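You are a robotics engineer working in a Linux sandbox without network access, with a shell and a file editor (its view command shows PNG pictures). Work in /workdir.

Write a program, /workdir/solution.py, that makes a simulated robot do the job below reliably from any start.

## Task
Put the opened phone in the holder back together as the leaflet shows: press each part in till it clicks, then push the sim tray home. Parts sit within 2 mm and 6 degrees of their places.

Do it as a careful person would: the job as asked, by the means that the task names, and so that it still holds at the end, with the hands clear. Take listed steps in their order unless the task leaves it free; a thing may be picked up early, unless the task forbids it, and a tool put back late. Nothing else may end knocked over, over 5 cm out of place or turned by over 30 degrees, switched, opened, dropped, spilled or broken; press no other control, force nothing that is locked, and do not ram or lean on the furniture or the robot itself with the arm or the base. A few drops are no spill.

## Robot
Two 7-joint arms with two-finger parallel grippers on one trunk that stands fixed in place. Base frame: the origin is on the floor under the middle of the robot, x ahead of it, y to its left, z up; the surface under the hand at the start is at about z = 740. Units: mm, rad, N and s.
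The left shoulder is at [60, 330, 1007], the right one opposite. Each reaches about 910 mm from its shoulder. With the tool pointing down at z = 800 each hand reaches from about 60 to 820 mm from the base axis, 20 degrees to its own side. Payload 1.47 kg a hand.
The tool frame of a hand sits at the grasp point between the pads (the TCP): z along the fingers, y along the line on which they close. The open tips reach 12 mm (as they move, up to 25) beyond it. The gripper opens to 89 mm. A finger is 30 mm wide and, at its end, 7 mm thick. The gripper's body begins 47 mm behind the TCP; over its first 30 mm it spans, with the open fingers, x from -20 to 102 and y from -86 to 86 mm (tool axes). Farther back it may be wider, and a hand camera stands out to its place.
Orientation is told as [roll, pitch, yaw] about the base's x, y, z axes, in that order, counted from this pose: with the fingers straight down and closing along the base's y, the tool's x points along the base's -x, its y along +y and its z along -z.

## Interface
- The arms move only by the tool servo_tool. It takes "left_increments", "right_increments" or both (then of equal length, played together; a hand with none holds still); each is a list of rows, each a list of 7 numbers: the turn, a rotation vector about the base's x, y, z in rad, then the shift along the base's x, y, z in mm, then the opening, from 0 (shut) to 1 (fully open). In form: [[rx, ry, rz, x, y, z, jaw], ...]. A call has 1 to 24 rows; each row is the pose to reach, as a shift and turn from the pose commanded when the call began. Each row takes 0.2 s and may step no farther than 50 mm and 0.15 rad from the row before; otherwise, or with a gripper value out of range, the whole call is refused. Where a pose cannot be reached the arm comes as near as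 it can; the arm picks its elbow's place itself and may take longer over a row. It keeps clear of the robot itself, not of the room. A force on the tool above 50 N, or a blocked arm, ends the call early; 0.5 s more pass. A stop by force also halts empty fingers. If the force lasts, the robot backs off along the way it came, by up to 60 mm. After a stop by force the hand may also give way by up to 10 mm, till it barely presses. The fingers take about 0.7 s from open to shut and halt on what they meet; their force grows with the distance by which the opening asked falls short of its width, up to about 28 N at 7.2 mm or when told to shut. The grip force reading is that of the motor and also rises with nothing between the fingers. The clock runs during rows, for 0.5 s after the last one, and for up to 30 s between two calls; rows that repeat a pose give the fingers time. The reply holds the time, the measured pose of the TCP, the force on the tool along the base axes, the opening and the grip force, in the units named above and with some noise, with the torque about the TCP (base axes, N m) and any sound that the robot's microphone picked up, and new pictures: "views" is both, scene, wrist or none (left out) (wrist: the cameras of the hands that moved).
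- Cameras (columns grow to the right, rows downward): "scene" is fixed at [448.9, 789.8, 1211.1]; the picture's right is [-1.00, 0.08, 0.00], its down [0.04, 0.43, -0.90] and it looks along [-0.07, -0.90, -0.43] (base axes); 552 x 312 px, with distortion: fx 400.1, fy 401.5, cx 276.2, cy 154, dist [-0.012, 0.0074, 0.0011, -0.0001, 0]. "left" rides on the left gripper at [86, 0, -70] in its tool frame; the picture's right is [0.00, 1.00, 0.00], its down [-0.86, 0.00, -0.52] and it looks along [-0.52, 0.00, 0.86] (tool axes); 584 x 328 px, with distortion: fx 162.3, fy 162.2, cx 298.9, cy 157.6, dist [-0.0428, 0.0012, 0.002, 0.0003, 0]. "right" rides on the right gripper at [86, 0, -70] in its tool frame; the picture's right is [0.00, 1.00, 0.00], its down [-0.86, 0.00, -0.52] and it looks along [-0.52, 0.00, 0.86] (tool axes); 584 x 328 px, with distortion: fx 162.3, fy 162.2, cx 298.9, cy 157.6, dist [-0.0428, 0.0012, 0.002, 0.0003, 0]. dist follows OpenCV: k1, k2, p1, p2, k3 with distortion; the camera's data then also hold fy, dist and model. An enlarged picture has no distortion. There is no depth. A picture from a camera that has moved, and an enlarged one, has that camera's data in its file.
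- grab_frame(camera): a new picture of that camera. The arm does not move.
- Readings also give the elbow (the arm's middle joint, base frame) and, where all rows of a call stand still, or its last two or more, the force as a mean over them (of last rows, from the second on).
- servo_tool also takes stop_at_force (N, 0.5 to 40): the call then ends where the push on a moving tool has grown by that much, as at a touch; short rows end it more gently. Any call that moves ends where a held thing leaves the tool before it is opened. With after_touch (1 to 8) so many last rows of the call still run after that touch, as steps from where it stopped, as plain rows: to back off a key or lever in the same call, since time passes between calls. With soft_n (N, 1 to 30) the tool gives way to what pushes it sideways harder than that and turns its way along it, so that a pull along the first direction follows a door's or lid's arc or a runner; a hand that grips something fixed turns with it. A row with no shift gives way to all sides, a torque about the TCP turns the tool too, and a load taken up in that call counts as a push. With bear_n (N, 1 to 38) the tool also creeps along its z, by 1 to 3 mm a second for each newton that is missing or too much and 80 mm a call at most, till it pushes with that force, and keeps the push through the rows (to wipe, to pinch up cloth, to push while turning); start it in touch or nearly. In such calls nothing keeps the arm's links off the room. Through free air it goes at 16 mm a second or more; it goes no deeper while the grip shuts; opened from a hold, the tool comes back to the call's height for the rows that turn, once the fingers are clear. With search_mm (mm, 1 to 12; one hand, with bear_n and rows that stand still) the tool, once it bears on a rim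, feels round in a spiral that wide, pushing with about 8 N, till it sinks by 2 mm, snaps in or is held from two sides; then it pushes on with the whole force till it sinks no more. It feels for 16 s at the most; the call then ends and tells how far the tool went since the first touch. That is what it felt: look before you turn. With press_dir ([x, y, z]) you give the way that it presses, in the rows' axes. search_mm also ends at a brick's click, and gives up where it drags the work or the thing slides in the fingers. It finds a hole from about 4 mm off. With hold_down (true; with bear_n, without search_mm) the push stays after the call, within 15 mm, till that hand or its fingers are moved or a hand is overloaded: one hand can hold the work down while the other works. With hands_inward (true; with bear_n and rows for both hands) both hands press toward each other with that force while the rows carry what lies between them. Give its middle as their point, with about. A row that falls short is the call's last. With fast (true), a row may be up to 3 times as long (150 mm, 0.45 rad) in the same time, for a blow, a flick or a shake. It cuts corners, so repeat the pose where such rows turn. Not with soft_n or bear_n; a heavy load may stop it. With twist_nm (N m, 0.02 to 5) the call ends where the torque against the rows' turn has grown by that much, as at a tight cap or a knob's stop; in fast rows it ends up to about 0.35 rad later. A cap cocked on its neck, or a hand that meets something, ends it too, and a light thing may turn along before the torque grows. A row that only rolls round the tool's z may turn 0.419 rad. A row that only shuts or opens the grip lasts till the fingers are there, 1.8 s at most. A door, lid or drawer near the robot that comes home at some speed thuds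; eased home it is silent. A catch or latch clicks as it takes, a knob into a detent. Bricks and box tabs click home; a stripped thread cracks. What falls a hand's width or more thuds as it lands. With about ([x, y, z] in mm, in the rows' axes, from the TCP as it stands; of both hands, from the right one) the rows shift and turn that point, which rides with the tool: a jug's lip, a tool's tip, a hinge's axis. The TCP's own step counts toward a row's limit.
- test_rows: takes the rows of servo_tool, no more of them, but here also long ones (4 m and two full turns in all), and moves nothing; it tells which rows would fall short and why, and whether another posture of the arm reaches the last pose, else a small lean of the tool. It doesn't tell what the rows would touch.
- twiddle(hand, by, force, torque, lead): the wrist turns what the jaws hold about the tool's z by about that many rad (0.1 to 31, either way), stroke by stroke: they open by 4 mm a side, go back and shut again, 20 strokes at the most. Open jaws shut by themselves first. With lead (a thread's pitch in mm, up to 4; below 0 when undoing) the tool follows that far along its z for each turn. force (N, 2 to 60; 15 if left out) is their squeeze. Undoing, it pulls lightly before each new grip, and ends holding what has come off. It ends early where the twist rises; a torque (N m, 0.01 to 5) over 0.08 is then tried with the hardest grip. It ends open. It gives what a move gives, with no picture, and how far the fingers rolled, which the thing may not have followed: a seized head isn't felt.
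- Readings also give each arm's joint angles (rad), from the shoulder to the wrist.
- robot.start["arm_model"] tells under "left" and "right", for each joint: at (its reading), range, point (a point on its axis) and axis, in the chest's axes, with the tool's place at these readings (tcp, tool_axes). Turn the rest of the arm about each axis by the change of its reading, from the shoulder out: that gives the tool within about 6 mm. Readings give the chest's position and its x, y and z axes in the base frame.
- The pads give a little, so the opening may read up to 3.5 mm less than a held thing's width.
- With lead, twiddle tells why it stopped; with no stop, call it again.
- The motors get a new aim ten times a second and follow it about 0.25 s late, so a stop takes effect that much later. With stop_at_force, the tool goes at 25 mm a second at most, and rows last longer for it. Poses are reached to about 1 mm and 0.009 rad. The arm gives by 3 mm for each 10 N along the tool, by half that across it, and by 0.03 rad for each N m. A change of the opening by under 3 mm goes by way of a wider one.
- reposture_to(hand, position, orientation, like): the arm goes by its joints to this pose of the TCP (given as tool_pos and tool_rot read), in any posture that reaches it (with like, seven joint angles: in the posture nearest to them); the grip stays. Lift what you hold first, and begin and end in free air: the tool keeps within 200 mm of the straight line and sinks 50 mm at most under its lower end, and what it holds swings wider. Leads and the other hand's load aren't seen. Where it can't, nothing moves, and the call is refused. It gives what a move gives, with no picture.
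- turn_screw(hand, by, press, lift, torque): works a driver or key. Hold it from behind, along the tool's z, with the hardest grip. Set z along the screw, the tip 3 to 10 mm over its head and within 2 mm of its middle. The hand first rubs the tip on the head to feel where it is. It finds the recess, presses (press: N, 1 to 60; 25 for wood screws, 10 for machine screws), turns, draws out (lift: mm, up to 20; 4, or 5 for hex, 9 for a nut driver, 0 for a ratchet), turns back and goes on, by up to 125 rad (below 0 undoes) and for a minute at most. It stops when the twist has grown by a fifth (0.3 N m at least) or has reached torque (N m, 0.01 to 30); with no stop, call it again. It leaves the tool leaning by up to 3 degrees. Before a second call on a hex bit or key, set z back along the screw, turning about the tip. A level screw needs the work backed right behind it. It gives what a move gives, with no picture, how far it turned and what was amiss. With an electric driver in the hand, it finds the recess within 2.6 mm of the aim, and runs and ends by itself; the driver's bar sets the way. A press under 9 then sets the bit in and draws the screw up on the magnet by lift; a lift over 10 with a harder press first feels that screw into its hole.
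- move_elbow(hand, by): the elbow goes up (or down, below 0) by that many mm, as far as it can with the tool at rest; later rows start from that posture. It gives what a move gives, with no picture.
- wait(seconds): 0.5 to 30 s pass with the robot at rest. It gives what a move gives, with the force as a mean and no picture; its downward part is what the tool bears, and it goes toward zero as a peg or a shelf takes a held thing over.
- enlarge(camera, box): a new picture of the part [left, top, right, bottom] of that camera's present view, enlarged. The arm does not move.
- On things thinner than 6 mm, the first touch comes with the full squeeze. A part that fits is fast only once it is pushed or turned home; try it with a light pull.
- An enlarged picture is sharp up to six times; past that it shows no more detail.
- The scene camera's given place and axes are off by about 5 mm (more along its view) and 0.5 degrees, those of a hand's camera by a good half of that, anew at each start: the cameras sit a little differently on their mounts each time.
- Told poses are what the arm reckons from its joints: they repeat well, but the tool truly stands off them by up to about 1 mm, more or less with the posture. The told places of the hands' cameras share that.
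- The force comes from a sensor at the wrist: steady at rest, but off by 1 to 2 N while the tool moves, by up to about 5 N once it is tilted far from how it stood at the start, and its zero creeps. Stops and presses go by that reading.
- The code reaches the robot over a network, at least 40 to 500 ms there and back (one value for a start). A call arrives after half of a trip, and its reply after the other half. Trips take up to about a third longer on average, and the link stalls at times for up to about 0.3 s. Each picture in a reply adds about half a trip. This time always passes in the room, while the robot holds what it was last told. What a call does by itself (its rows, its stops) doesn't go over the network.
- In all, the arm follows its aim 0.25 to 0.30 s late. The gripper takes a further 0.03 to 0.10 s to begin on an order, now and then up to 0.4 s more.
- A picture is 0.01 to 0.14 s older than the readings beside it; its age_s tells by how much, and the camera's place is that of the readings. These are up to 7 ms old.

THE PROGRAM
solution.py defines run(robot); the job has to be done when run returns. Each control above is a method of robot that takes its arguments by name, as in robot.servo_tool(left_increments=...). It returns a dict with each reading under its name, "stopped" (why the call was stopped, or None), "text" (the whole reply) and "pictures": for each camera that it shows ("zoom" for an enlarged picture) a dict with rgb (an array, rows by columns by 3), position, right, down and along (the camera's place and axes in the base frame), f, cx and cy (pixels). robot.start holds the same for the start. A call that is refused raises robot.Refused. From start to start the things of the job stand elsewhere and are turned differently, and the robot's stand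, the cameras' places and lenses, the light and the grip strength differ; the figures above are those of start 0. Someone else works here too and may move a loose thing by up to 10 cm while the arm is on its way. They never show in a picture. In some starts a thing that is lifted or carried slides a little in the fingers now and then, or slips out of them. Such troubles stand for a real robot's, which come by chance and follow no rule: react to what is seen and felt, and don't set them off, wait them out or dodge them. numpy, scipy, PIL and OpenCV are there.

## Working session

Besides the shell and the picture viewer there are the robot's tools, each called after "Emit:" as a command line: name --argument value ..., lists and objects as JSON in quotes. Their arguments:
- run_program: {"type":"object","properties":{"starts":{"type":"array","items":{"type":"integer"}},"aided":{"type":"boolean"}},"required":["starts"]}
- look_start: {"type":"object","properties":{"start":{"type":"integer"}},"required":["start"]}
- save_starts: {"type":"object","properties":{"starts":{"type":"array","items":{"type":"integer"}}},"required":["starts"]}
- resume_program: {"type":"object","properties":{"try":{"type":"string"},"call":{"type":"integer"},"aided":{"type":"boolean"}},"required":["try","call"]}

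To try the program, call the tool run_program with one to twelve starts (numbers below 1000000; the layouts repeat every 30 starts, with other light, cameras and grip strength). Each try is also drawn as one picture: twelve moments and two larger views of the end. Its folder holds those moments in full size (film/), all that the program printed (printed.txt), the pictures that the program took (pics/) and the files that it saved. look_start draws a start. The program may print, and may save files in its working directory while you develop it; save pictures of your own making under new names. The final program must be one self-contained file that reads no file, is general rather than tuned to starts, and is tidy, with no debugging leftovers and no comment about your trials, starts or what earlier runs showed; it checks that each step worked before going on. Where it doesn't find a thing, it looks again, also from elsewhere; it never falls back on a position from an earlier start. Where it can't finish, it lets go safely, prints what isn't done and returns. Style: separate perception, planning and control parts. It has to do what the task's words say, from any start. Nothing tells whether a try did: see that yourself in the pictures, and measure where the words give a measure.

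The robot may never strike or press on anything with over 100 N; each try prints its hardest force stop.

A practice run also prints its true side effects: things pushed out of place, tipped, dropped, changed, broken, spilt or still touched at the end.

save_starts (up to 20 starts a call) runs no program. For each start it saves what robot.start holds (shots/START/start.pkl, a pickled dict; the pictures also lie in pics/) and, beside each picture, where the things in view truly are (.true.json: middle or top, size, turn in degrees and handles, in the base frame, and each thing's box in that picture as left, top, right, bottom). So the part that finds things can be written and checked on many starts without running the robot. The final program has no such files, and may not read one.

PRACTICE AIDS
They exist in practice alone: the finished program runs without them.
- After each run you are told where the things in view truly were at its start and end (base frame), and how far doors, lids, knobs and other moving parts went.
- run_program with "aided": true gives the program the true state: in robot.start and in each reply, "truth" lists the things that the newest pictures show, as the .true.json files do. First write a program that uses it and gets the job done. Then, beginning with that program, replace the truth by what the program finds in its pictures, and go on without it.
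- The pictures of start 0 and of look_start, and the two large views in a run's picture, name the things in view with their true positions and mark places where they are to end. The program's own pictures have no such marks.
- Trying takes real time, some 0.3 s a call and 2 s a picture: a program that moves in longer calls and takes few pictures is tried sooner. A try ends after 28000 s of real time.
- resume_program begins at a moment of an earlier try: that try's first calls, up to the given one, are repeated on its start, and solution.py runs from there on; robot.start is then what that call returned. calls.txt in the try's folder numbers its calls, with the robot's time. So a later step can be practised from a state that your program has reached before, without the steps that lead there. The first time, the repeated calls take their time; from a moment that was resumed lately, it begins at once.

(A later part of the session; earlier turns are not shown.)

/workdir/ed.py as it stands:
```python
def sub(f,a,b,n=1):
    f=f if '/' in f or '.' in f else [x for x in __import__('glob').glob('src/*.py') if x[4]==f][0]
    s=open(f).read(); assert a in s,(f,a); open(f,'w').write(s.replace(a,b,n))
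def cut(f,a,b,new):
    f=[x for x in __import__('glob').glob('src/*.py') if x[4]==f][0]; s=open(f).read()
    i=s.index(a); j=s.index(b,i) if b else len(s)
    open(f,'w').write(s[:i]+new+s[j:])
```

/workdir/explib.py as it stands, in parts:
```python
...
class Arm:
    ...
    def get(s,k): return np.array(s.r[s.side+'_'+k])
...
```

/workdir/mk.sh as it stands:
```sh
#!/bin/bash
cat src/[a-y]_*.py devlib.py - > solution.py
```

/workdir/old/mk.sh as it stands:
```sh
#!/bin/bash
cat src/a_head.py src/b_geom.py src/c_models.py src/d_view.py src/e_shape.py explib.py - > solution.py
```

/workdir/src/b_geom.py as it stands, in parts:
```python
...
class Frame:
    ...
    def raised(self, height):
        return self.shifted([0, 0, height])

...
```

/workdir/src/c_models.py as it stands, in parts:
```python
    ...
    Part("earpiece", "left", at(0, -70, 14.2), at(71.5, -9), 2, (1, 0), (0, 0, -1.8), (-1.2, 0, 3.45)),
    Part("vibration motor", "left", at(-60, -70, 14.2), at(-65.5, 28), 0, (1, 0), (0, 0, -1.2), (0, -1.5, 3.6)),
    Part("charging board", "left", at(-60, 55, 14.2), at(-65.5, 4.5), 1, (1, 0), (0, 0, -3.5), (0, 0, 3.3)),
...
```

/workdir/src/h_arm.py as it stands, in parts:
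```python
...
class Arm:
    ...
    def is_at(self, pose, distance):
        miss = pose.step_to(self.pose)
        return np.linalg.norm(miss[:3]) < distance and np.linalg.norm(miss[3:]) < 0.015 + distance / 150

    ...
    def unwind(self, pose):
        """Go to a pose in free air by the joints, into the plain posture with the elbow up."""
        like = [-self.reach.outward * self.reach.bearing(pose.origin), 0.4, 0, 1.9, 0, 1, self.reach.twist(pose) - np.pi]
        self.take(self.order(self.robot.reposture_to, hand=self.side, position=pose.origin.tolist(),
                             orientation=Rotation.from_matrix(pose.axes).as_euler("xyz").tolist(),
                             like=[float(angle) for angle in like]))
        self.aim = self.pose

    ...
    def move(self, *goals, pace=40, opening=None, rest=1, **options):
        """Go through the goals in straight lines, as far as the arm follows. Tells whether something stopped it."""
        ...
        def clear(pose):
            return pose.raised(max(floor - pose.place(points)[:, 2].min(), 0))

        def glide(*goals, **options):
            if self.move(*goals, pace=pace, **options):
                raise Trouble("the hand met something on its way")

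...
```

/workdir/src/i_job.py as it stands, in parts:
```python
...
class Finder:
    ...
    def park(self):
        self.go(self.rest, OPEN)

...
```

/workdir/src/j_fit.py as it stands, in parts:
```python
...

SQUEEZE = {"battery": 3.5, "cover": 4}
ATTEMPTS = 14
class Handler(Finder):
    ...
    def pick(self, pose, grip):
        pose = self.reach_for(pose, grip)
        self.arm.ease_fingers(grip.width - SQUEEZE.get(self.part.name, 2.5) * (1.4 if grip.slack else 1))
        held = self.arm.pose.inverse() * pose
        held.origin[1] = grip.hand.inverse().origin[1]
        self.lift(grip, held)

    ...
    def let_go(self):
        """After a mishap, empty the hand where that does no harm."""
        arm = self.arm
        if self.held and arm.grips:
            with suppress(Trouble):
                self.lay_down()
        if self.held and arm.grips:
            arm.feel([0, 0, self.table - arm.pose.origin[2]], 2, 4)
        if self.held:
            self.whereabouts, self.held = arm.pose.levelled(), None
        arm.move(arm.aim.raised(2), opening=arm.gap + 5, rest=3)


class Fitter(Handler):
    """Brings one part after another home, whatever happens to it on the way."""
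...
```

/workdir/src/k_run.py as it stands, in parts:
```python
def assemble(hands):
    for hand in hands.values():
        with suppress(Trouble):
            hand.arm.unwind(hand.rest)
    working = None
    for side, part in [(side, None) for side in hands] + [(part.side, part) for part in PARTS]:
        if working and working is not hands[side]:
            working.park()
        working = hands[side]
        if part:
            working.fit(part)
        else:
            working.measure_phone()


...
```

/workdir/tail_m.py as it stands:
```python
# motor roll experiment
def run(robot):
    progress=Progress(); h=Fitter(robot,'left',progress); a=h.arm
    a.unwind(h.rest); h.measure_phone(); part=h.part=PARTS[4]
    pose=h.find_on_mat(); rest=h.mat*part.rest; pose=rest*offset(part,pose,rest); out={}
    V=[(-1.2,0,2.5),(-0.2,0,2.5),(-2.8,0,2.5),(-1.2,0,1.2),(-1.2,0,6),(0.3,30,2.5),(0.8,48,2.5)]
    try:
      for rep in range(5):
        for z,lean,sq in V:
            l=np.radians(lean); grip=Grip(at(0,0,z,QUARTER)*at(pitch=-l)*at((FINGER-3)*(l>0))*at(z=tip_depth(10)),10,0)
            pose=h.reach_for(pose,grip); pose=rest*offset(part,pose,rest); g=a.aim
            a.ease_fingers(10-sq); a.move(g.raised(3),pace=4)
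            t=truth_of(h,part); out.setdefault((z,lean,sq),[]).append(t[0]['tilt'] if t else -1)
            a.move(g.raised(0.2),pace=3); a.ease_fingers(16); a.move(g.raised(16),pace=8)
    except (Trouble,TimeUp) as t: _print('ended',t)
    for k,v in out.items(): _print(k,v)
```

Emit:
run_program --starts '[1,10]' --aided true

```text
start 1: the program ran to its end; ended at 189 s after 102 calls; force stops 0; side effects: none; picture: runs/043_start1/film.png
truly, at the start (base frame, mm): loaded sim tray middle [466.0, -288.0, 755.0], turned -70.0 degrees; green main board middle [587.0, 188.0, 755.0], turned -86.0 degrees; large silver camera middle [592.0, 118.0, 757.0], turned -86.0 degrees; small gold camera middle [595.0, 63.0, 756.0], turned -86.0 degrees; black earpiece middle [536.0, 59.0, 756.0], turned -86.0 degrees; blue charging board middle [468.0, 180.0, 756.0], turned -86.0 degrees; grey loudspeaker middle [472.0, 110.0, 756.0], turned -86.0 degrees; silver phone battery middle [605.0, -242.0, 756.0], turned -70.0 degrees; orange ribbon link middle [529.0, 164.0, 754.0], turned 4.0 degrees; black board shield middle [522.0, -272.0, 755.0], turned -70.0 degrees; teal back cover middle [591.0, -375.0, 759.0], turned -70.0 degrees; blue large parts mat middle [574.0, -326.0, 750.0], turned -70.0 degrees; opened teal phone middle [610.0, -100.0, 772.0], turned -90.0 degrees; blue small parts mat middle [531.0, 129.0, 747.0], turned -86.0 degrees
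truly, at the end (base frame, mm): loaded sim tray middle [466.0, -288.0, 755.0], turned -70.0 degrees; green main board middle [587.0, 188.0, 755.0], turned -86.0 degrees; large silver camera middle [592.0, 118.0, 757.0], turned -86.0 degrees; small gold camera middle [595.0, 63.0, 756.0], turned -86.0 degrees; black earpiece middle [535.0, 59.0, 756.0], turned -86.0 degrees; round vibration motor middle [476.0, 56.0, 756.0], turned -78.0 degrees; blue charging board middle [468.0, 180.0, 756.0], turned -86.0 degrees; grey loudspeaker middle [472.0, 110.0, 756.0], turned -86.0 degrees; silver phone battery middle [605.0, -242.0, 756.0], turned -70.0 degrees; orange ribbon link middle [529.0, 164.0, 754.0], turned 4.0 degrees; black board shield middle [522.0, -272.0, 755.0], turned -70.0 degrees; teal back cover middle [591.0, -375.0, 759.0], turned -70.0 degrees; blue small parts mat middle [531.0, 129.0, 747.0], turned -86.0 degrees; opened teal phone middle [610.0, -100.0, 772.0], turned -90.0 degrees; blue large parts mat middle [574.0, -326.0, 750.0], turned -70.0 degrees
ended the robot refused a move (it found no way there; nothing moved)
(-1.2, 0, 2.5) [11]
(-0.2, 0, 2.5) [0]
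(-2.8, 0, 2.5) [0]
(-1.2, 0, 1.2) [0]
(-1.2, 0, 6) [4]
(0.3, 30, 2.5) [8]

start 10: the program crashed; ended at 10 s after 4 calls; force stops 0; side effects: none; picture: runs/043_start10/film.png
truly, at the start (base frame, mm): loaded sim tray middle [494.0, -186.0, 755.0], turned -91.0 degrees; green main board middle [566.0, 208.0, 755.0], turned -80.0 degrees; large silver camera middle [577.0, 139.0, 757.0], turned -80.0 degrees; small gold camera middle [587.0, 85.0, 756.0], turned -80.0 degrees; black earpiece middle [528.0, 75.0, 756.0], turned -80.0 degrees; blue charging board middle [447.0, 188.0, 756.0], turned -80.0 degrees; grey loudspeaker middle [459.0, 119.0, 756.0], turned -80.0 degrees; silver phone battery middle [640.0, -192.0, 756.0], turned -91.0 degrees; orange ribbon link middle [510.0, 178.0, 754.0], turned 10.0 degrees; black board shield middle [552.0, -191.0, 755.0], turned -91.0 degrees; teal back cover middle [580.0, -311.0, 759.0], turned -91.0 degrees; opened teal phone middle [560.0, -50.0, 772.0], turned -90.0 degrees; blue large parts mat middle [581.0, -259.0, 750.0], turned -91.0 degrees; blue small parts mat middle [516.0, 144.0, 747.0], turned -80.0 degrees; phone leaflet middle [857.0, -135.0, 873.0], turned -89.0 degrees
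truly, at the end (base frame, mm): loaded sim tray middle [494.0, -186.0, 755.0], turned -91.0 degrees; green main board middle [566.0, 208.0, 755.0], turned -80.0 degrees; large silver camera middle [577.0, 139.0, 757.0], turned -80.0 degrees; small gold camera middle [587.0, 85.0, 756.0], turned -80.0 degrees; black earpiece middle [528.0, 75.0, 756.0], turned -80.0 degrees; blue charging board middle [447.0, 188.0, 756.0], turned -80.0 degrees; grey loudspeaker middle [459.0, 119.0, 756.0], turned -80.0 degrees; silver phone battery middle [640.0, -192.0, 756.0], turned -91.0 degrees; orange ribbon link middle [510.0, 178.0, 754.0], turned 10.0 degrees; black board shield middle [552.0, -191.0, 755.0], turned -91.0 degrees; teal back cover middle [580.0, -311.0, 759.0], turned -91.0 degrees; opened teal phone middle [560.0, -50.0, 772.0], turned -90.0 degrees; blue small parts mat middle [516.0, 144.0, 747.0], turned -80.0 degrees; blue large parts mat middle [581.0, -259.0, 750.0], turned -91.0 degrees; phone leaflet middle [857.0, -135.0, 873.0], turned -89.0 degrees
", line 67, in call
           ~~~~~~~~~~~~^^
Refused: it found no way there; nothing moved

During handling of the above exception, another exception occurred:

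Traceback (most recent call last):
  File "solution.py", line 1793, in run
    a.unwind(h.rest); h.measure_phone(); part=h.part=PARTS[4]
                      ~~~~~~~~~~~~~~~^^
  File "solution.py", line 1176, in measure_phone
    rough = self.progress.phone = self.survey("phone", TABLE + PHONE_FLOOR, self.progress.phone.origin)
                                  ~~~~~~~~~~~^^^^^^^^^^^^^^^^^^^^^^^^^^^^^^^^^^^^^^^^^^^^^^^^^^^^^^^^^^
  File "solution.py", line 1164, in survey
    self.view_from(at(*centre[:2], 0, yaw).place([*shift, 0]), 230, yaw)
    ~~~~~~~~~~~~~~^^^^^^^^^^^^^^^^^^^^^^^^^^^^^^^^^^^^^^^^^^^^^^^^^^^^^^
  File "solution.py", line 1145, in view_from
    self.go(self.reach.nearest(self.reach.facing((point[0], point[1], self.table + height), yaw)), OPEN)
    ~~~~~~~^^^^^^^^^^^^^^^^^^^^^^^^^^^^^^^^^^^^^^^^^^^^^^^^^^^^^^^^^^^^^^^^^^^^^^^^^^^^^^^^^^^^^^^^^^^^^
  File "solution.py", line 1138, in go
    self.arm.travel(goal, self.table + (43 if load else 51), load, opening)
    ~~~~~~~~~~~~~~~^^^^^^^^^^^^^^^^^^^^^^^^^^^^^^^^^^^^^^^^^^^^^^^^^^^^^^^^
  File "solution.py", line 1037, in travel
    self.unwind(clear(goal).raised(40))
    ~~~~~~~~~~~^^^^^^^^^^^^^^^^^^^^^^^^
  File "solution.py", line 996, in unwind
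    self.take(self.order(self.robot.reposture_to, hand=self.side, position=pose.origin.tolist(),
              ~~~~~~~~~~^^^^^^^^^^^^^^^^^^^^^^^^^^^^^^^^^^^^^^^^^^^^^^^^^^^^^^^^^^^^^^^^^^^^^^^^
  File "solution.py", line 1788, in _guarded
    return _order(s,*a,**k)
  File "solution.py", line 953, in order
    raise Trouble(f"the robot refused a move ({refusal})")
<run_path>.Trouble: the robot refused a move (it found no way there; nothing moved)
```

```bash
cd /workdir; cat > /tmp/e5.py <<'EOF'
from ed import *
sub('k','''            hand.arm.unwind(hand.rest)
''','''            hand.arm.unwind(hand.rest)
        hand.park()
''')
sub('h','''            self.unwind(clear(goal).raised(40))
''','''            with suppress(Trouble):
                self.unwind(clear(goal).raised(40))
            self.move(clear(goal), pace=pace, stop_at_force=7) if not self.is_at(clear(goal).raised(40), 6) else None
''')
sub('h','''            with suppress(Trouble):
                self.unwind(clear(goal).raised(40))
            self.move(clear(goal), pace=pace, stop_at_force=7) if not self.is_at(clear(goal).raised(40), 6) else None
''','''            try:
                self.unwind(clear(goal).raised(40))
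            except Trouble:
                glide(clear(goal).raised(40))
''')
sub('tail_m.py',"a.unwind(h.rest);","r=Fitter(robot,'right',progress); r.arm.unwind(r.rest); a.unwind(h.rest);")
EOF
python /tmp/e5.py; (cat tail_m.py; echo "LIMIT=420") | ./mk.sh
```

```text
(no output)
```

Emit:
run_program --starts '[1,10]' --aided true

```text
start 1: the program ran to its end; ended at 139 s after 71 calls; force stops 0; side effects: sp mat a is still touched; picture: runs/044_start1/film.png
truly, at the start (base frame, mm): loaded sim tray middle [466.0, -288.0, 755.0], turned -70.0 degrees; green main board middle [587.0, 188.0, 755.0], turned -86.0 degrees; large silver camera middle [592.0, 118.0, 757.0], turned -86.0 degrees; small gold camera middle [595.0, 63.0, 756.0], turned -86.0 degrees; black earpiece middle [536.0, 59.0, 756.0], turned -86.0 degrees; blue charging board middle [468.0, 180.0, 756.0], turned -86.0 degrees; grey loudspeaker middle [472.0, 110.0, 756.0], turned -86.0 degrees; silver phone battery middle [605.0, -242.0, 756.0], turned -70.0 degrees; orange ribbon link middle [529.0, 164.0, 754.0], turned 4.0 degrees; black board shield middle [522.0, -272.0, 755.0], turned -70.0 degrees; teal back cover middle [591.0, -375.0, 759.0], turned -70.0 degrees; blue large parts mat middle [574.0, -326.0, 750.0], turned -70.0 degrees; opened teal phone middle [610.0, -100.0, 772.0], turned -90.0 degrees; blue small parts mat middle [531.0, 129.0, 747.0], turned -86.0 degrees
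truly, at the end (base frame, mm): loaded sim tray middle [466.0, -288.0, 755.0], turned -70.0 degrees; green main board middle [587.0, 188.0, 755.0], turned -86.0 degrees; large silver camera middle [592.0, 118.0, 757.0], turned -86.0 degrees; small gold camera middle [596.0, 63.0, 756.0], turned -86.0 degrees; black earpiece middle [536.0, 59.0, 756.0], turned -86.0 degrees; round vibration motor middle [477.0, 56.0, 758.0], turned -79.0 degrees; blue charging board middle [468.0, 180.0, 756.0], turned -86.0 degrees; grey loudspeaker middle [472.0, 110.0, 756.0], turned -86.0 degrees; silver phone battery middle [605.0, -242.0, 756.0], turned -70.0 degrees; orange ribbon link middle [529.0, 164.0, 754.0], turned 4.0 degrees; black board shield middle [522.0, -272.0, 755.0], turned -70.0 degrees; teal back cover middle [591.0, -375.0, 759.0], turned -70.0 degrees; blue small parts mat middle [531.0, 129.0, 747.0], turned -86.0 degrees; opened teal phone middle [610.0, -100.0, 772.0], turned -90.0 degrees; blue large parts mat middle [574.0, -326.0, 750.0], turned -70.0 degrees
ended it left the fingers
(-1.2, 0, 2.5) [0]
(-0.2, 0, 2.5) [0]
(-2.8, 0, 2.5) [4]

start 10: the program ran to its end; ended at 144 s after 68 calls; force stops 0; side effects: sp motor is still touched; picture: runs/044_start10/film.png
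truly, at the start (base frame, mm): loaded sim tray middle [494.0, -186.0, 755.0], turned -91.0 degrees; green main board middle [566.0, 208.0, 755.0], turned -80.0 degrees; large silver camera middle [577.0, 139.0, 757.0], turned -80.0 degrees; small gold camera middle [587.0, 85.0, 756.0], turned -80.0 degrees; black earpiece middle [528.0, 75.0, 756.0], turned -80.0 degrees; blue charging board middle [447.0, 188.0, 756.0], turned -80.0 degrees; grey loudspeaker middle [459.0, 119.0, 756.0], turned -80.0 degrees; silver phone battery middle [640.0, -192.0, 756.0], turned -91.0 degrees; orange ribbon link middle [510.0, 178.0, 754.0], turned 10.0 degrees; black board shield middle [552.0, -191.0, 755.0], turned -91.0 degrees; teal back cover middle [580.0, -311.0, 759.0], turned -91.0 degrees; opened teal phone middle [560.0, -50.0, 772.0], turned -90.0 degrees; blue large parts mat middle [581.0, -259.0, 750.0], turned -91.0 degrees; blue small parts mat middle [516.0, 144.0, 747.0], turned -80.0 degrees; phone leaflet middle [857.0, -135.0, 873.0], turned -89.0 degrees
truly, at the end (base frame, mm): loaded sim tray middle [494.0, -186.0, 755.0], turned -91.0 degrees; green main board middle [565.0, 208.0, 755.0], turned -80.0 degrees; large silver camera middle [577.0, 139.0, 757.0], turned -80.0 degrees; small gold camera middle [586.0, 84.0, 756.0], turned -80.0 degrees; black earpiece middle [527.0, 74.0, 756.0], turned -80.0 degrees; round vibration motor middle [466.0, 65.0, 756.0], turned -80.0 degrees; blue charging board middle [447.0, 188.0, 756.0], turned -80.0 degrees; grey loudspeaker middle [458.0, 119.0, 756.0], turned -80.0 degrees; silver phone battery middle [640.0, -192.0, 756.0], turned -91.0 degrees; orange ribbon link middle [509.0, 178.0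, 754.0], turned 10.0 degrees; black board shield middle [552.0, -191.0, 755.0], turned -91.0 degrees; teal back cover middle [580.0, -311.0, 759.0], turned -91.0 degrees; blue small parts mat middle [515.0, 143.0, 747.0], turned -80.0 degrees; opened teal phone middle [560.0, -50.0, 772.0], turned -90.0 degrees; blue large parts mat middle [581.0, -259.0, 750.0], turned -91.0 degrees; phone leaflet middle [857.0, -135.0, 873.0], turned -89.0 degrees
ended it left the fingers
(-1.2, 0, 2.5) [0]
(-0.2, 0, 2.5) [1]
(-2.8, 0, 2.5) [2]
```

```bash
cd /workdir; sed -i 's/    V=.*/    V=[(-1.2,0,2.5),(-0.2,0,2.5),(-2.8,0,2.5),(-0.2,0,6),(0.8,40,3.5)]/; s/range(5)/range(7)/' tail_m.py; (cat tail_m.py; echo "LIMIT=420") | ./mk.sh
```

```text
(no output)
```

Emit:
run_program --starts '[1,10]' --aided true

```text
start 1: the program ran to its end; ended at 541 s after 300 calls; force stops 0; side effects: none; picture: runs/045_start1/film.png
truly, at the start (base frame, mm): loaded sim tray middle [466.0, -288.0, 755.0], turned -70.0 degrees; green main board middle [587.0, 188.0, 755.0], turned -86.0 degrees; large silver camera middle [592.0, 118.0, 757.0], turned -86.0 degrees; small gold camera middle [595.0, 63.0, 756.0], turned -86.0 degrees; black earpiece middle [536.0, 59.0, 756.0], turned -86.0 degrees; blue charging board middle [468.0, 180.0, 756.0], turned -86.0 degrees; grey loudspeaker middle [472.0, 110.0, 756.0], turned -86.0 degrees; silver phone battery middle [605.0, -242.0, 756.0], turned -70.0 degrees; orange ribbon link middle [529.0, 164.0, 754.0], turned 4.0 degrees; black board shield middle [522.0, -272.0, 755.0], turned -70.0 degrees; teal back cover middle [591.0, -375.0, 759.0], turned -70.0 degrees; blue large parts mat middle [574.0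, -326.0, 750.0], turned -70.0 degrees; opened teal phone middle [610.0, -100.0, 772.0], turned -90.0 degrees; blue small parts mat middle [531.0, 129.0, 747.0], turned -86.0 degrees
truly, at the end (base frame, mm): loaded sim tray middle [466.0, -288.0, 755.0], turned -70.0 degrees; green main board middle [587.0, 188.0, 755.0], turned -86.0 degrees; large silver camera middle [592.0, 118.0, 757.0], turned -86.0 degrees; small gold camera middle [596.0, 63.0, 756.0], turned -86.0 degrees; black earpiece middle [536.0, 59.0, 756.0], turned -86.0 degrees; round vibration motor middle [475.0, 55.0, 756.0], turned -77.0 degrees; blue charging board middle [468.0, 180.0, 756.0], turned -86.0 degrees; grey loudspeaker middle [472.0, 110.0, 756.0], turned -86.0 degrees; silver phone battery middle [605.0, -242.0, 756.0], turned -70.0 degrees; orange ribbon link middle [529.0, 164.0, 754.0], turned 4.0 degrees; black board shield middle [522.0, -272.0, 755.0], turned -70.0 degrees; teal back cover middle [591.0, -375.0, 759.0], turned -70.0 degrees; blue small parts mat middle [531.0, 129.0, 747.0], turned -86.0 degrees; blue large parts mat middle [574.0, -326.0, 750.0], turned -70.0 degrees; opened teal phone middle [610.0, -100.0, 772.0], turned -90.0 degrees
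ended 
(-1.2, 0, 2.5) [8, 1, 9, 0, 1]
(-0.2, 0, 2.5) [24, 0, 4, 0, 0]
(-2.8, 0, 2.5) [4, 6, 0, 2]
(-0.2, 0, 6) [0, 3, 0, 1]
(0.8, 40, 3.5) [1, 2, 1, 2]

start 10: the program ran to its end; ended at 161 s after 79 calls; force stops 0; side effects: sp frame is still touched; picture: runs/045_start10/film.png
truly, at the start (base frame, mm): loaded sim tray middle [494.0, -186.0, 755.0], turned -91.0 degrees; green main board middle [566.0, 208.0, 755.0], turned -80.0 degrees; large silver camera middle [577.0, 139.0, 757.0], turned -80.0 degrees; small gold camera middle [587.0, 85.0, 756.0], turned -80.0 degrees; black earpiece middle [528.0, 75.0, 756.0], turned -80.0 degrees; blue charging board middle [447.0, 188.0, 756.0], turned -80.0 degrees; grey loudspeaker middle [459.0, 119.0, 756.0], turned -80.0 degrees; silver phone battery middle [640.0, -192.0, 756.0], turned -91.0 degrees; orange ribbon link middle [510.0, 178.0, 754.0], turned 10.0 degrees; black board shield middle [552.0, -191.0, 755.0], turned -91.0 degrees; teal back cover middle [580.0, -311.0, 759.0], turned -91.0 degrees; opened teal phone middle [560.0, -50.0, 772.0], turned -90.0 degrees; blue large parts mat middle [581.0, -259.0, 750.0], turned -91.0 degrees; blue small parts mat middle [516.0, 144.0, 747.0], turned -80.0 degrees; phone leaflet middle [857.0, -135.0, 873.0], turned -89.0 degrees
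truly, at the end (base frame, mm): loaded sim tray middle [494.0, -186.0, 755.0], turned -91.0 degrees; green main board middle [564.0, 207.0, 755.0], turned -81.0 degrees; large silver camera middle [576.0, 138.0, 757.0], turned -81.0 degrees; small gold camera middle [585.0, 84.0, 756.0], turned -81.0 degrees; black earpiece middle [525.0, 74.0, 756.0], turned -81.0 degrees; round vibration motor middle [465.0, 63.0, 756.0], turned -76.0 degrees; blue charging board middle [446.0, 188.0, 756.0], turned -81.0 degrees; grey loudspeaker middle [457.0, 119.0, 756.0], turned -81.0 degrees; silver phone battery middle [640.0, -192.0, 756.0], turned -91.0 degrees; orange ribbon link middle [508.0, 178.0, 754.0], turned 9.0 degrees; black board shield middle [552.0, -191.0, 755.0], turned -91.0 degrees; teal back cover middle [580.0, -311.0, 759.0], turned -91.0 degrees; blue small parts mat middle [514.0, 143.0, 747.0], turned -81.0 degrees; opened teal phone middle [560.0, -50.0, 772.0], turned -90.0 degrees; blue large parts mat middle [581.0, -259.0, 750.0], turned -91.0 degrees; phone leaflet middle [857.0, -135.0, 873.0], turned -89.0 degrees
ended the fingers met something on their way down
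(-1.2, 0, 2.5) [18]
(-0.2, 0, 2.5) [13]
(-2.8, 0, 2.5) [5]
(-0.2, 0, 6) [1]
```

```bash
cd /workdir; cat > /tmp/e6.py <<'EOF'
from ed import *
sub('j','SQUEEZE = {"battery": 3.5, "cover": 4}','SQUEEZE = {"vibration motor": 6, "battery": 3.5, "cover": 4}  # else 2.5; a firm grip keeps the round motor level')
sub('j','''grip.width - SQUEEZE.get(self.part.name, 2.5) * (1.4 if grip.slack else 1))''','''grip.width - SQUEEZE.get(self.part.name, 2.5) - (1.2 if grip.slack else 0))''')
sub('c','(1, 0), (0, 0, -1.2), (0, -1.5, 3.6))','(1, 0), (0, 0, -0.6), (0, -1.5, 3.6))')
EOF
python /tmp/e6.py; cp -r src old/src_046; (cat tail_t.py; echo "LIMIT=1900") | ./mk.sh
```

```text
(no output)
```

Emit:
run_program --starts '[12,122,128,140,129,138,142,143,146,130]' --aided true

```text
start 12: the program ran to its end; ended at 1447 s after 723 calls; force stops 0; side effects: none; picture: runs/046_start12/film.png
truly, at the start (base frame, mm): loaded sim tray middle [592.0, -266.0, 755.0], turned -85.0 degrees; green main board middle [762.0, 177.0, 755.0], turned -112.0 degrees; large silver camera middle [737.0, 112.0, 757.0], turned -112.0 degrees; small gold camera middle [716.0, 61.0, 756.0], turned -112.0 degrees; blue charging board middle [651.0, 222.0, 756.0], turned -112.0 degrees; grey loudspeaker middle [625.0, 156.0, 756.0], turned -112.0 degrees; silver phone battery middle [738.0, -258.0, 756.0], turned -85.0 degrees; orange ribbon link middle [699.0, 181.0, 754.0], turned -22.0 degrees; black board shield middle [651.0, -265.0, 755.0], turned -85.0 degrees; teal back cover middle [690.0, -382.0, 759.0], turned -85.0 degrees; opened teal phone middle [660.0, -100.0, 772.0], turned -90.0 degrees; blue small parts mat middle [686.0, 148.0, 747.0], turned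 -112.0 degrees; blue large parts mat middle [686.0, -330.0, 750.0], turned -85.0 degrees
truly, at the end (base frame, mm): green main board middle [707.0, -109.0, 773.0], turned -90.0 degrees; large silver camera middle [726.0, -74.0, 773.0], turned -89.0 degrees; small gold camera middle [706.0, -74.0, 773.0], turned -89.0 degrees; black earpiece middle [731.0, -108.0, 772.0], turned -89.0 degrees; round vibration motor middle [594.0, -71.0, 772.0], turned -86.0 degrees; blue charging board middle [594.0, -95.0, 772.0], turned -90.0 degrees; grey loudspeaker middle [594.0, -123.0, 772.0], turned -90.0 degrees; orange ribbon link middle [646.0, -95.0, 774.0], turned -88.0 degrees; teal back cover middle [660.0, -99.0, 775.0], turned -90.0 degrees; blue large parts mat middle [686.0, -330.0, 750.0], turned -85.0 degrees; blue small parts mat middle [686.0, 146.0, 747.0], turned -112.0 degrees; opened teal phone middle [660.0, -99.0, 772.0], turned -90.0 degrees
FAILED []
real 969 s

start 122: the program ran to its end; ended at 1028 s after 561 calls; force stops 0; side effects: none; picture: runs/046_start122/film.png
truly, at the start (base frame, mm): loaded sim tray middle [445.0, -224.0, 755.0], turned -82.0 degrees; green main board middle [601.0, 228.0, 755.0], turned -85.0 degrees; large silver camera middle [607.0, 158.0, 757.0], turned -85.0 degrees; small gold camera middle [611.0, 103.0, 756.0], turned -85.0 degrees; black earpiece middle [551.0, 98.0, 756.0], turned -85.0 degrees; blue charging board middle [481.0, 218.0, 756.0], turned -85.0 degrees; grey loudspeaker middle [487.0, 148.0, 756.0], turned -85.0 degrees; silver phone battery middle [590.0, -209.0, 756.0], turned -82.0 degrees; orange ribbon link middle [543.0, 203.0, 754.0], turned 5.0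 degrees; black board shield middle [503.0, -220.0, 755.0], turned -82.0 degrees; teal back cover middle [549.0, -335.0, 759.0], turned -82.0 degrees; blue small parts mat middle [546.0, 168.0, 747.0], turned -85.0 degrees; opened teal phone middle [610.0, -50.0, 772.0], turned -90.0 degrees; blue large parts mat middle [542.0, -284.0, 750.0], turned -82.0 degrees
truly, at the end (base frame, mm): loaded sim tray middle [658.0, -73.0, 771.0], turned -90.0 degrees; green main board middle [658.0, -59.0, 773.0], turned -89.0 degrees; large silver camera middle [676.0, -24.0, 773.0], turned -89.0 degrees; small gold camera middle [657.0, -24.0, 773.0], turned -90.0 degrees; black earpiece middle [682.0, -58.0, 772.0], turned -92.0 degrees; blue charging board middle [545.0, -45.0, 772.0], turned -90.0 degrees; grey loudspeaker middle [545.0, -73.0, 772.0], turned -90.0 degrees; orange ribbon link middle [597.0, -45.0, 774.0], turned -90.0 degrees; teal back cover middle [610.0, -49.0, 775.0], turned -90.0 degrees; blue large parts mat middle [542.0, -284.0, 750.0], turned -82.0 degrees; blue small parts mat middle [546.0, 168.0, 747.0], turned -85.0 degrees; opened teal phone middle [610.0, -49.0, 772.0], turned -90.0 degrees
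FAILED []
real 673 s

start 128: the program ran to its end; ended at 977 s after 533 calls; force stops 0; side effects: none; picture: runs/046_start128/film.png
truly, at the start (base frame, mm): loaded sim tray middle [538.0, -231.0, 755.0], turned -99.0 degrees; green main board middle [634.0, 193.0, 755.0], turned -116.0 degrees; large silver camera middle [604.0, 130.0, 757.0], turned -116.0 degrees; small gold camera middle [580.0, 80.0, 756.0], turned -116.0 degrees; black earpiece middle [526.0, 106.0, 756.0], turned -116.0 degrees; round vibration motor middle [472.0, 132.0, 756.0], turned -116.0 degrees; blue charging board middle [526.0, 245.0, 756.0], turned -116.0 degrees; grey loudspeaker middle [496.0, 182.0, 756.0], turned -116.0 degrees; silver phone battery middle [681.0, -259.0, 756.0], turned -99.0 degrees; orange ribbon link middle [571.0, 201.0, 754.0], turned -26.0 degrees; black board shield middle [594.0, -245.0, 755.0], turned -99.0 degrees; teal back cover middle [604.0, -368.0, 759.0], turned -99.0 degrees; opened teal phone middle [560.0, -50.0, 772.0], turned -90.0 degrees; blue small parts mat middle [556.0, 170.0, 747.0], turned -116.0 degrees; blue large parts mat middle [613.0, -317.0, 750.0], turned -99.0 degrees
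truly, at the end (base frame, mm): loaded sim tray middle [608.0, -74.0, 771.0], turned -90.0 degrees; green main board middle [608.0, -60.0, 773.0], turned -90.0 degrees; large silver camera middle [626.0, -24.0, 773.0], turned -91.0 degrees; small gold camera middle [606.0, -24.0, 773.0], turned -91.0 degrees; blue charging board middle [494.0, -45.0, 772.0], turned -90.0 degrees; grey loudspeaker middle [495.0, -73.0, 772.0], turned -88.0 degrees; orange ribbon link middle [547.0, -45.0, 774.0], turned -94.0 degrees; teal back cover middle [560.0, -50.0, 775.0], turned -90.0 degrees; blue large parts mat middle [613.0, -317.0, 750.0], turned -99.0 degrees; blue small parts mat middle [556.0, 170.0, 747.0], turned -116.0 degrees; opened teal phone middle [560.0, -50.0, 772.0], turned -90.0 degrees
FAILED []
real 629 s

start 140: the program ran to its end; ended at 848 s after 495 calls; force stops 0; side effects: none; picture: runs/046_start140/film.png
truly, at the start (base frame, mm): loaded sim tray middle [409.0, -198.0, 755.0], turned -115.0 degrees; green main board middle [434.0, 249.0, 755.0], turned -89.0 degrees; large silver camera middle [435.0, 179.0, 757.0], turned -89.0 degrees; small gold camera middle [435.0, 124.0, 756.0], turned -89.0 degrees; black earpiece middle [375.0, 123.0, 756.0], turned -89.0 degrees; round vibration motor middle [315.0, 122.0, 756.0], turned -89.0 degrees; blue charging board middle [314.0, 247.0, 756.0], turned -89.0 degrees; grey loudspeaker middle [315.0, 177.0, 756.0], turned -89.0 degrees; silver phone battery middle [540.0, -262.0, 756.0], turned -115.0 degrees; orange ribbon link middle [374.0, 228.0, 754.0], turned 1.0 degrees; black board shield middle [460.0, -225.0, 755.0], turned -115.0 degrees; teal back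 cover middle [438.0, -347.0, 759.0], turned -115.0 degrees; opened teal phone middle [460.0, -50.0, 772.0], turned -90.0 degrees; blue small parts mat middle [375.0, 193.0, 747.0], turned -89.0 degrees; phone leaflet middle [743.0, -132.0, 873.0], turned -89.0 degrees; blue large parts mat middle [459.0, -300.0, 750.0], turned -115.0 degrees
truly, at the end (base frame, mm): loaded sim tray middle [507.0, -74.0, 771.0], turned -90.0 degrees; green main board middle [507.0, -60.0, 773.0], turned -90.0 degrees; large silver camera middle [526.0, -24.0, 773.0], turned -90.0 degrees; small gold camera middle [506.0, -24.0, 773.0], turned -90.0 degrees; blue charging board middle [394.0, -45.0, 772.0], turned -90.0 degrees; grey loudspeaker middle [394.0, -73.0, 772.0], turned -90.0 degrees; orange ribbon link middle [446.0, -45.0, 774.0], turned -89.0 degrees; teal back cover middle [460.0, -50.0, 775.0], turned -90.0 degrees; blue large parts mat middle [459.0, -300.0, 750.0], turned -115.0 degrees; blue small parts mat middle [375.0, 193.0, 747.0], turned -89.0 degrees; phone leaflet middle [743.0, -132.0, 873.0], turned -89.0 degrees; opened teal phone middle [460.0, -50.0, 772.0], turned -90.0 degrees
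FAILED []
real 558 s

start 129: the program ran to its end; ended at 983 s after 557 calls; force stops 0; side effects: none; picture: runs/046_start129/film.png
truly, at the start (base frame, mm): loaded sim tray middle [496.0, -306.0, 755.0], turned -74.0 degrees; green main board middle [642.0, 190.0, 755.0], turned -63.0 degrees; large silver camera middle [673.0, 127.0, 757.0], turned -63.0 degrees; small gold camera middle [698.0, 78.0, 756.0], turned -63.0 degrees; black earpiece middle [645.0, 51.0, 756.0], turned -63.0 degrees; blue charging board middle [535.0, 135.0, 756.0], turned -63.0 degrees; grey loudspeaker middle [567.0, 73.0, 756.0], turned -63.0 degrees; silver phone battery middle [638.0, -271.0, 756.0], turned -74.0 degrees; orange ribbon link middle [597.0, 145.0, 754.0], turned 27.0 degrees; black board shield middle [553.0, -295.0, 755.0], turned -74.0 degrees; teal back cover middle [615.0, -402.0, 759.0], turned -74.0 degrees; opened teal phone middle [560.0, -150.0, 772.0], turned -90.0 degrees; blue small parts mat middle [613.0, 113.0, 747.0], turned -63.0 degrees
truly, at the end (base frame, mm): green main board middle [608.0, -159.0, 773.0], turned -89.0 degrees; large silver camera middle [626.0, -124.0, 773.0], turned -90.0 degrees; blue charging board middle [495.0, -145.0, 772.0], turned -90.0 degrees; grey loudspeaker middle [495.0, -173.0, 772.0], turned -91.0 degrees; silver phone battery middle [548.0, -149.0, 772.0], turned -90.0 degrees; orange ribbon link middle [547.0, -145.0, 774.0], turned -89.0 degrees; teal back cover middle [560.0, -149.0, 775.0], turned -90.0 degrees; blue large parts mat middle [600.0, -352.0, 750.0], turned -74.0 degrees; opened teal phone middle [560.0, -149.0, 772.0], turned -90.0 degrees; blue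 small parts mat middle [613.0, 113.0, 747.0], turned -63.0 degrees
FAILED []
real 645 s

start 138: the program ran to its end; ended at 1047 s after 540 calls; force stops 0; side effects: none; picture: runs/046_start138/film.png
truly, at the start (base frame, mm): loaded sim tray middle [492.0, -317.0, 755.0], turned -82.0 degrees; green main board middle [698.0, 93.0, 755.0], turned -104.0 degrees; large silver camera middle [681.0, 25.0, 757.0], turned -104.0 degrees; small gold camera middle [668.0, -29.0, 756.0], turned -104.0 degrees; black earpiece middle [610.0, -14.0, 756.0], turned -104.0 degrees; blue charging board middle [581.0, 121.0, 756.0], turned -104.0 degrees; grey loudspeaker middle [565.0, 53.0, 756.0], turned -104.0 degrees; silver phone battery middle [637.0, -301.0, 756.0], turned -82.0 degrees; orange ribbon link middle [635.0, 88.0, 754.0], turned -14.0 degrees; black board shield middle [550.0, -313.0, 755.0], turned -82.0 degrees; teal back cover middle [596.0, -427.0, 759.0], turned -82.0 degrees; blue small parts mat middle [626.0, 54.0, 747.0], turned -104.0 degrees; opened teal phone middle [560.0, -150.0, 772.0], turned -90.0 degrees
truly, at the end (base frame, mm): green main board middle [608.0, -160.0, 773.0], turned -90.0 degrees; large silver camera middle [626.0, -124.0, 773.0], turned -92.0 degrees; small gold camera middle [607.0, -124.0, 773.0], turned -90.0 degrees; blue charging board middle [495.0, -145.0, 772.0], turned -90.0 degrees; grey loudspeaker middle [495.0, -173.0, 772.0], turned -90.0 degrees; orange ribbon link middle [547.0, -145.0, 774.0], turned -86.0 degrees; teal back cover middle [560.0, -150.0, 775.0], turned -90.0 degrees; blue large parts mat middle [589.0, -376.0, 750.0], turned -82.0 degrees; opened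 teal phone middle [560.0, -150.0, 772.0], turned -90.0 degrees; blue small parts mat middle [626.0, 54.0, 747.0], turned -104.0 degrees
FAILED []
real 681 s

start 142: the program ran to its end; ended at 1334 s after 694 calls; force stops 0; side effects: none; picture: runs/046_start142/film.png
truly, at the start (base frame, mm): loaded sim tray middle [515.0, -314.0, 755.0], turned -99.0 degrees; green main board middle [644.0, 82.0, 755.0], turned -118.0 degrees; large silver camera middle [611.0, 20.0, 757.0], turned -118.0 degrees; small gold camera middle [585.0, -29.0, 756.0], turned -118.0 degrees; black earpiece middle [532.0, 0.0, 756.0], turned -118.0 degrees; round vibration motor middle [479.0, 28.0, 756.0], turned -118.0 degrees; blue charging board middle [538.0, 138.0, 756.0], turned -118.0 degrees; grey loudspeaker middle [505.0, 76.0, 756.0], turned -118.0 degrees; silver phone battery middle [659.0, -340.0, 756.0], turned -99.0 degrees; orange ribbon link middle [582.0, 92.0, 754.0], turned -28.0 degrees; black board shield middle [572.0, -327.0, 755.0], turned -99.0 degrees; teal back cover middle [583.0, -450.0, 759.0], turned -99.0 degrees; blue small parts mat middle [565.0, 61.0, 747.0], turned -118.0 degrees; opened teal phone middle [560.0, -150.0, 772.0], turned -90.0 degrees; blue large parts mat middle [591.0, -399.0, 750.0], turned -99.0 degrees
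truly, at the end (base frame, mm): green main board middle [608.0, -159.0, 773.0], turned -90.0 degrees; large silver camera middle [626.0, -124.0, 773.0], turned -90.0 degrees; small gold camera middle [607.0, -124.0, 773.0], turned -92.0 degrees; round vibration motor middle [495.0, -122.0, 772.0], turned -89.0 degrees; grey loudspeaker middle [495.0, -173.0, 772.0], turned -90.0 degrees; orange ribbon link middle [547.0, -145.0, 774.0], turned -91.0 degrees; teal back cover middle [560.0, -149.0, 775.0], turned -90.0 degrees; blue large parts mat middle [591.0, -399.0, 750.0], turned -99.0 degrees; opened teal phone middle [560.0, -149.0, 772.0], turned -90.0 degrees; blue small parts mat middle [565.0, 61.0, 747.0], turned -118.0 degrees; phone leaflet middle [916.0, -229.0, 873.0], turned -93.0 degrees
FAILED []
real 855 s

start 143: the program ran to its end; ended at 1019 s after 523 calls; force stops 0; side effects: none; picture: runs/046_start143/film.png
truly, at the start (base frame, mm): loaded sim tray middle [489.0, -366.0, 755.0], turned -71.0 degrees; green main board middle [591.0, 154.0, 755.0], turned -80.0 degrees; large silver camera middle [603.0, 85.0, 757.0], turned -80.0 degrees; small gold camera middle [613.0, 31.0, 756.0], turned -80.0 degrees; black earpiece middle [554.0, 20.0, 756.0], turned -80.0 degrees; blue charging board middle [473.0, 133.0, 756.0], turned -80.0 degrees; grey loudspeaker middle [485.0, 64.0, 756.0], turned -80.0 degrees; silver phone battery middle [628.0, -321.0, 756.0], turned -71.0 degrees; orange ribbon link middle [535.0, 124.0, 754.0], turned 10.0 degrees; black board shield middle [545.0, -350.0, 755.0], turned -71.0 degrees; teal back cover middle [613.0, -453.0, 759.0], turned -71.0 degrees; opened teal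 phone middle [610.0, -150.0, 772.0], turned -90.0 degrees; blue small parts mat middle [541.0, 89.0, 747.0], turned -80.0 degrees; blue large parts mat middle [596.0, -404.0, 750.0], turned -71.0 degrees
truly, at the end (base frame, mm): green main board middle [657.0, -160.0, 773.0], turned -90.0 degrees; large silver camera middle [676.0, -124.0, 773.0], turned -91.0 degrees; blue charging board middle [544.0, -145.0, 772.0], turned -90.0 degrees; grey loudspeaker middle [544.0, -173.0, 772.0], turned -89.0 degrees; orange ribbon link middle [597.0, -145.0, 774.0], turned -90.0 degrees; teal back cover middle [610.0, -150.0, 775.0], turned -90.0 degrees; blue large parts mat middle [596.0, -404.0, 750.0], turned -71.0 degrees; opened teal phone middle [610.0, -150.0, 772.0], turned -90.0 degrees; blue small parts mat middle [541.0, 89.0, 747.0], turned -80.0 degrees
FAILED []
real 656 s

start 146: the program ran to its end; ended at 953 s after 502 calls; force stops 0; side effects: none; picture: runs/046_start146/film.png
truly, at the start (base frame, mm): loaded sim tray middle [478.0, -258.0, 755.0], turned -111.0 degrees; green main board middle [679.0, 147.0, 755.0], turned -103.0 degrees; large silver camera middle [663.0, 79.0, 757.0], turned -103.0 degrees; small gold camera middle [650.0, 26.0, 756.0], turned -103.0 degrees; black earpiece middle [592.0, 40.0, 756.0], turned -103.0 degrees; blue charging board middle [562.0, 175.0, 756.0], turned -103.0 degrees; grey loudspeaker middle [546.0, 107.0, 756.0], turned -103.0 degrees; silver phone battery middle [613.0, -314.0, 756.0], turned -111.0 degrees; orange ribbon link middle [616.0, 142.0, 754.0], turned -13.0 degrees; black board shield middle [530.0, -283.0, 755.0], turned -111.0 degrees; teal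 back cover middle [516.0, -406.0, 759.0], turned -111.0 degrees; opened teal phone middle [560.0, -100.0, 772.0], turned -90.0 degrees
truly, at the end (base frame, mm): green main board middle [608.0, -109.0, 773.0], turned -90.0 degrees; large silver camera middle [626.0, -74.0, 773.0], turned -91.0 degrees; small gold camera middle [607.0, -74.0, 773.0], turned -88.0 degrees; blue charging board middle [495.0, -95.0, 772.0], turned -89.0 degrees; grey loudspeaker middle [495.0, -123.0, 772.0], turned -90.0 degrees; orange ribbon link middle [547.0, -95.0, 774.0], turned -89.0 degrees; teal back cover middle [560.0, -99.0, 775.0], turned -90.0 degrees; blue large parts mat middle [535.0, -357.0, 750.0], turned -111.0 degrees; opened teal phone middle [560.0, -99.0, 772.0], turned -90.0 degrees; blue small parts mat middle [608.0, 108.0, 747.0], turned -103.0 degrees
FAILED []
real 615 s

start 130: the program ran to its end; ended at 889 s after 509 calls; force stops 0; side effects: none; picture: runs/046_start130/film.png
truly, at the start (base frame, mm): loaded sim tray middle [494.0, -186.0, 755.0], turned -91.0 degrees; green main board middle [565.0, 208.0, 755.0], turned -80.0 degrees; large silver camera middle [577.0, 139.0, 757.0], turned -80.0 degrees; small gold camera middle [587.0, 85.0, 756.0], turned -80.0 degrees; black earpiece middle [528.0, 75.0, 756.0], turned -80.0 degrees; blue charging board middle [447.0, 188.0, 756.0], turned -80.0 degrees; grey loudspeaker middle [459.0, 119.0, 756.0], turned -80.0 degrees; silver phone battery middle [640.0, -192.0, 756.0], turned -91.0 degrees; orange ribbon link middle [510.0, 178.0, 754.0], turned 10.0 degrees; black board shield middle [552.0, -191.0, 755.0], turned -91.0 degrees; teal back cover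 middle [580.0, -311.0, 759.0], turned -91.0 degrees; blue small parts mat middle [516.0, 144.0, 747.0], turned -80.0 degrees; opened teal phone middle [560.0, -50.0, 772.0], turned -90.0 degrees; blue large parts mat middle [581.0, -259.0, 750.0], turned -91.0 degrees
truly, at the end (base frame, mm): loaded sim tray middle [607.0, -73.0, 771.0], turned -90.0 degrees; green main board middle [607.0, -59.0, 773.0], turned -90.0 degrees; large silver camera middle [626.0, -24.0, 773.0], turned -90.0 degrees; small gold camera middle [606.0, -24.0, 773.0], turned -93.0 degrees; blue charging board middle [494.0, -45.0, 772.0], turned -91.0 degrees; grey loudspeaker middle [494.0, -73.0, 772.0], turned -91.0 degrees; orange ribbon link middle [546.0, -45.0, 774.0], turned -90.0 degrees; teal back cover middle [560.0, -49.0, 775.0], turned -90.0 degrees; blue large parts mat middle [581.0, -259.0, 750.0], turned -91.0 degrees; blue small parts mat middle [516.0, 144.0, 747.0], turned -80.0 degrees; opened teal phone middle [560.0, -49.0, 772.0], turned -90.0 degrees; phone leaflet middle [857.0, -135.0, 873.0], turned -89.0 degrees
FAILED []
real 590 s
```

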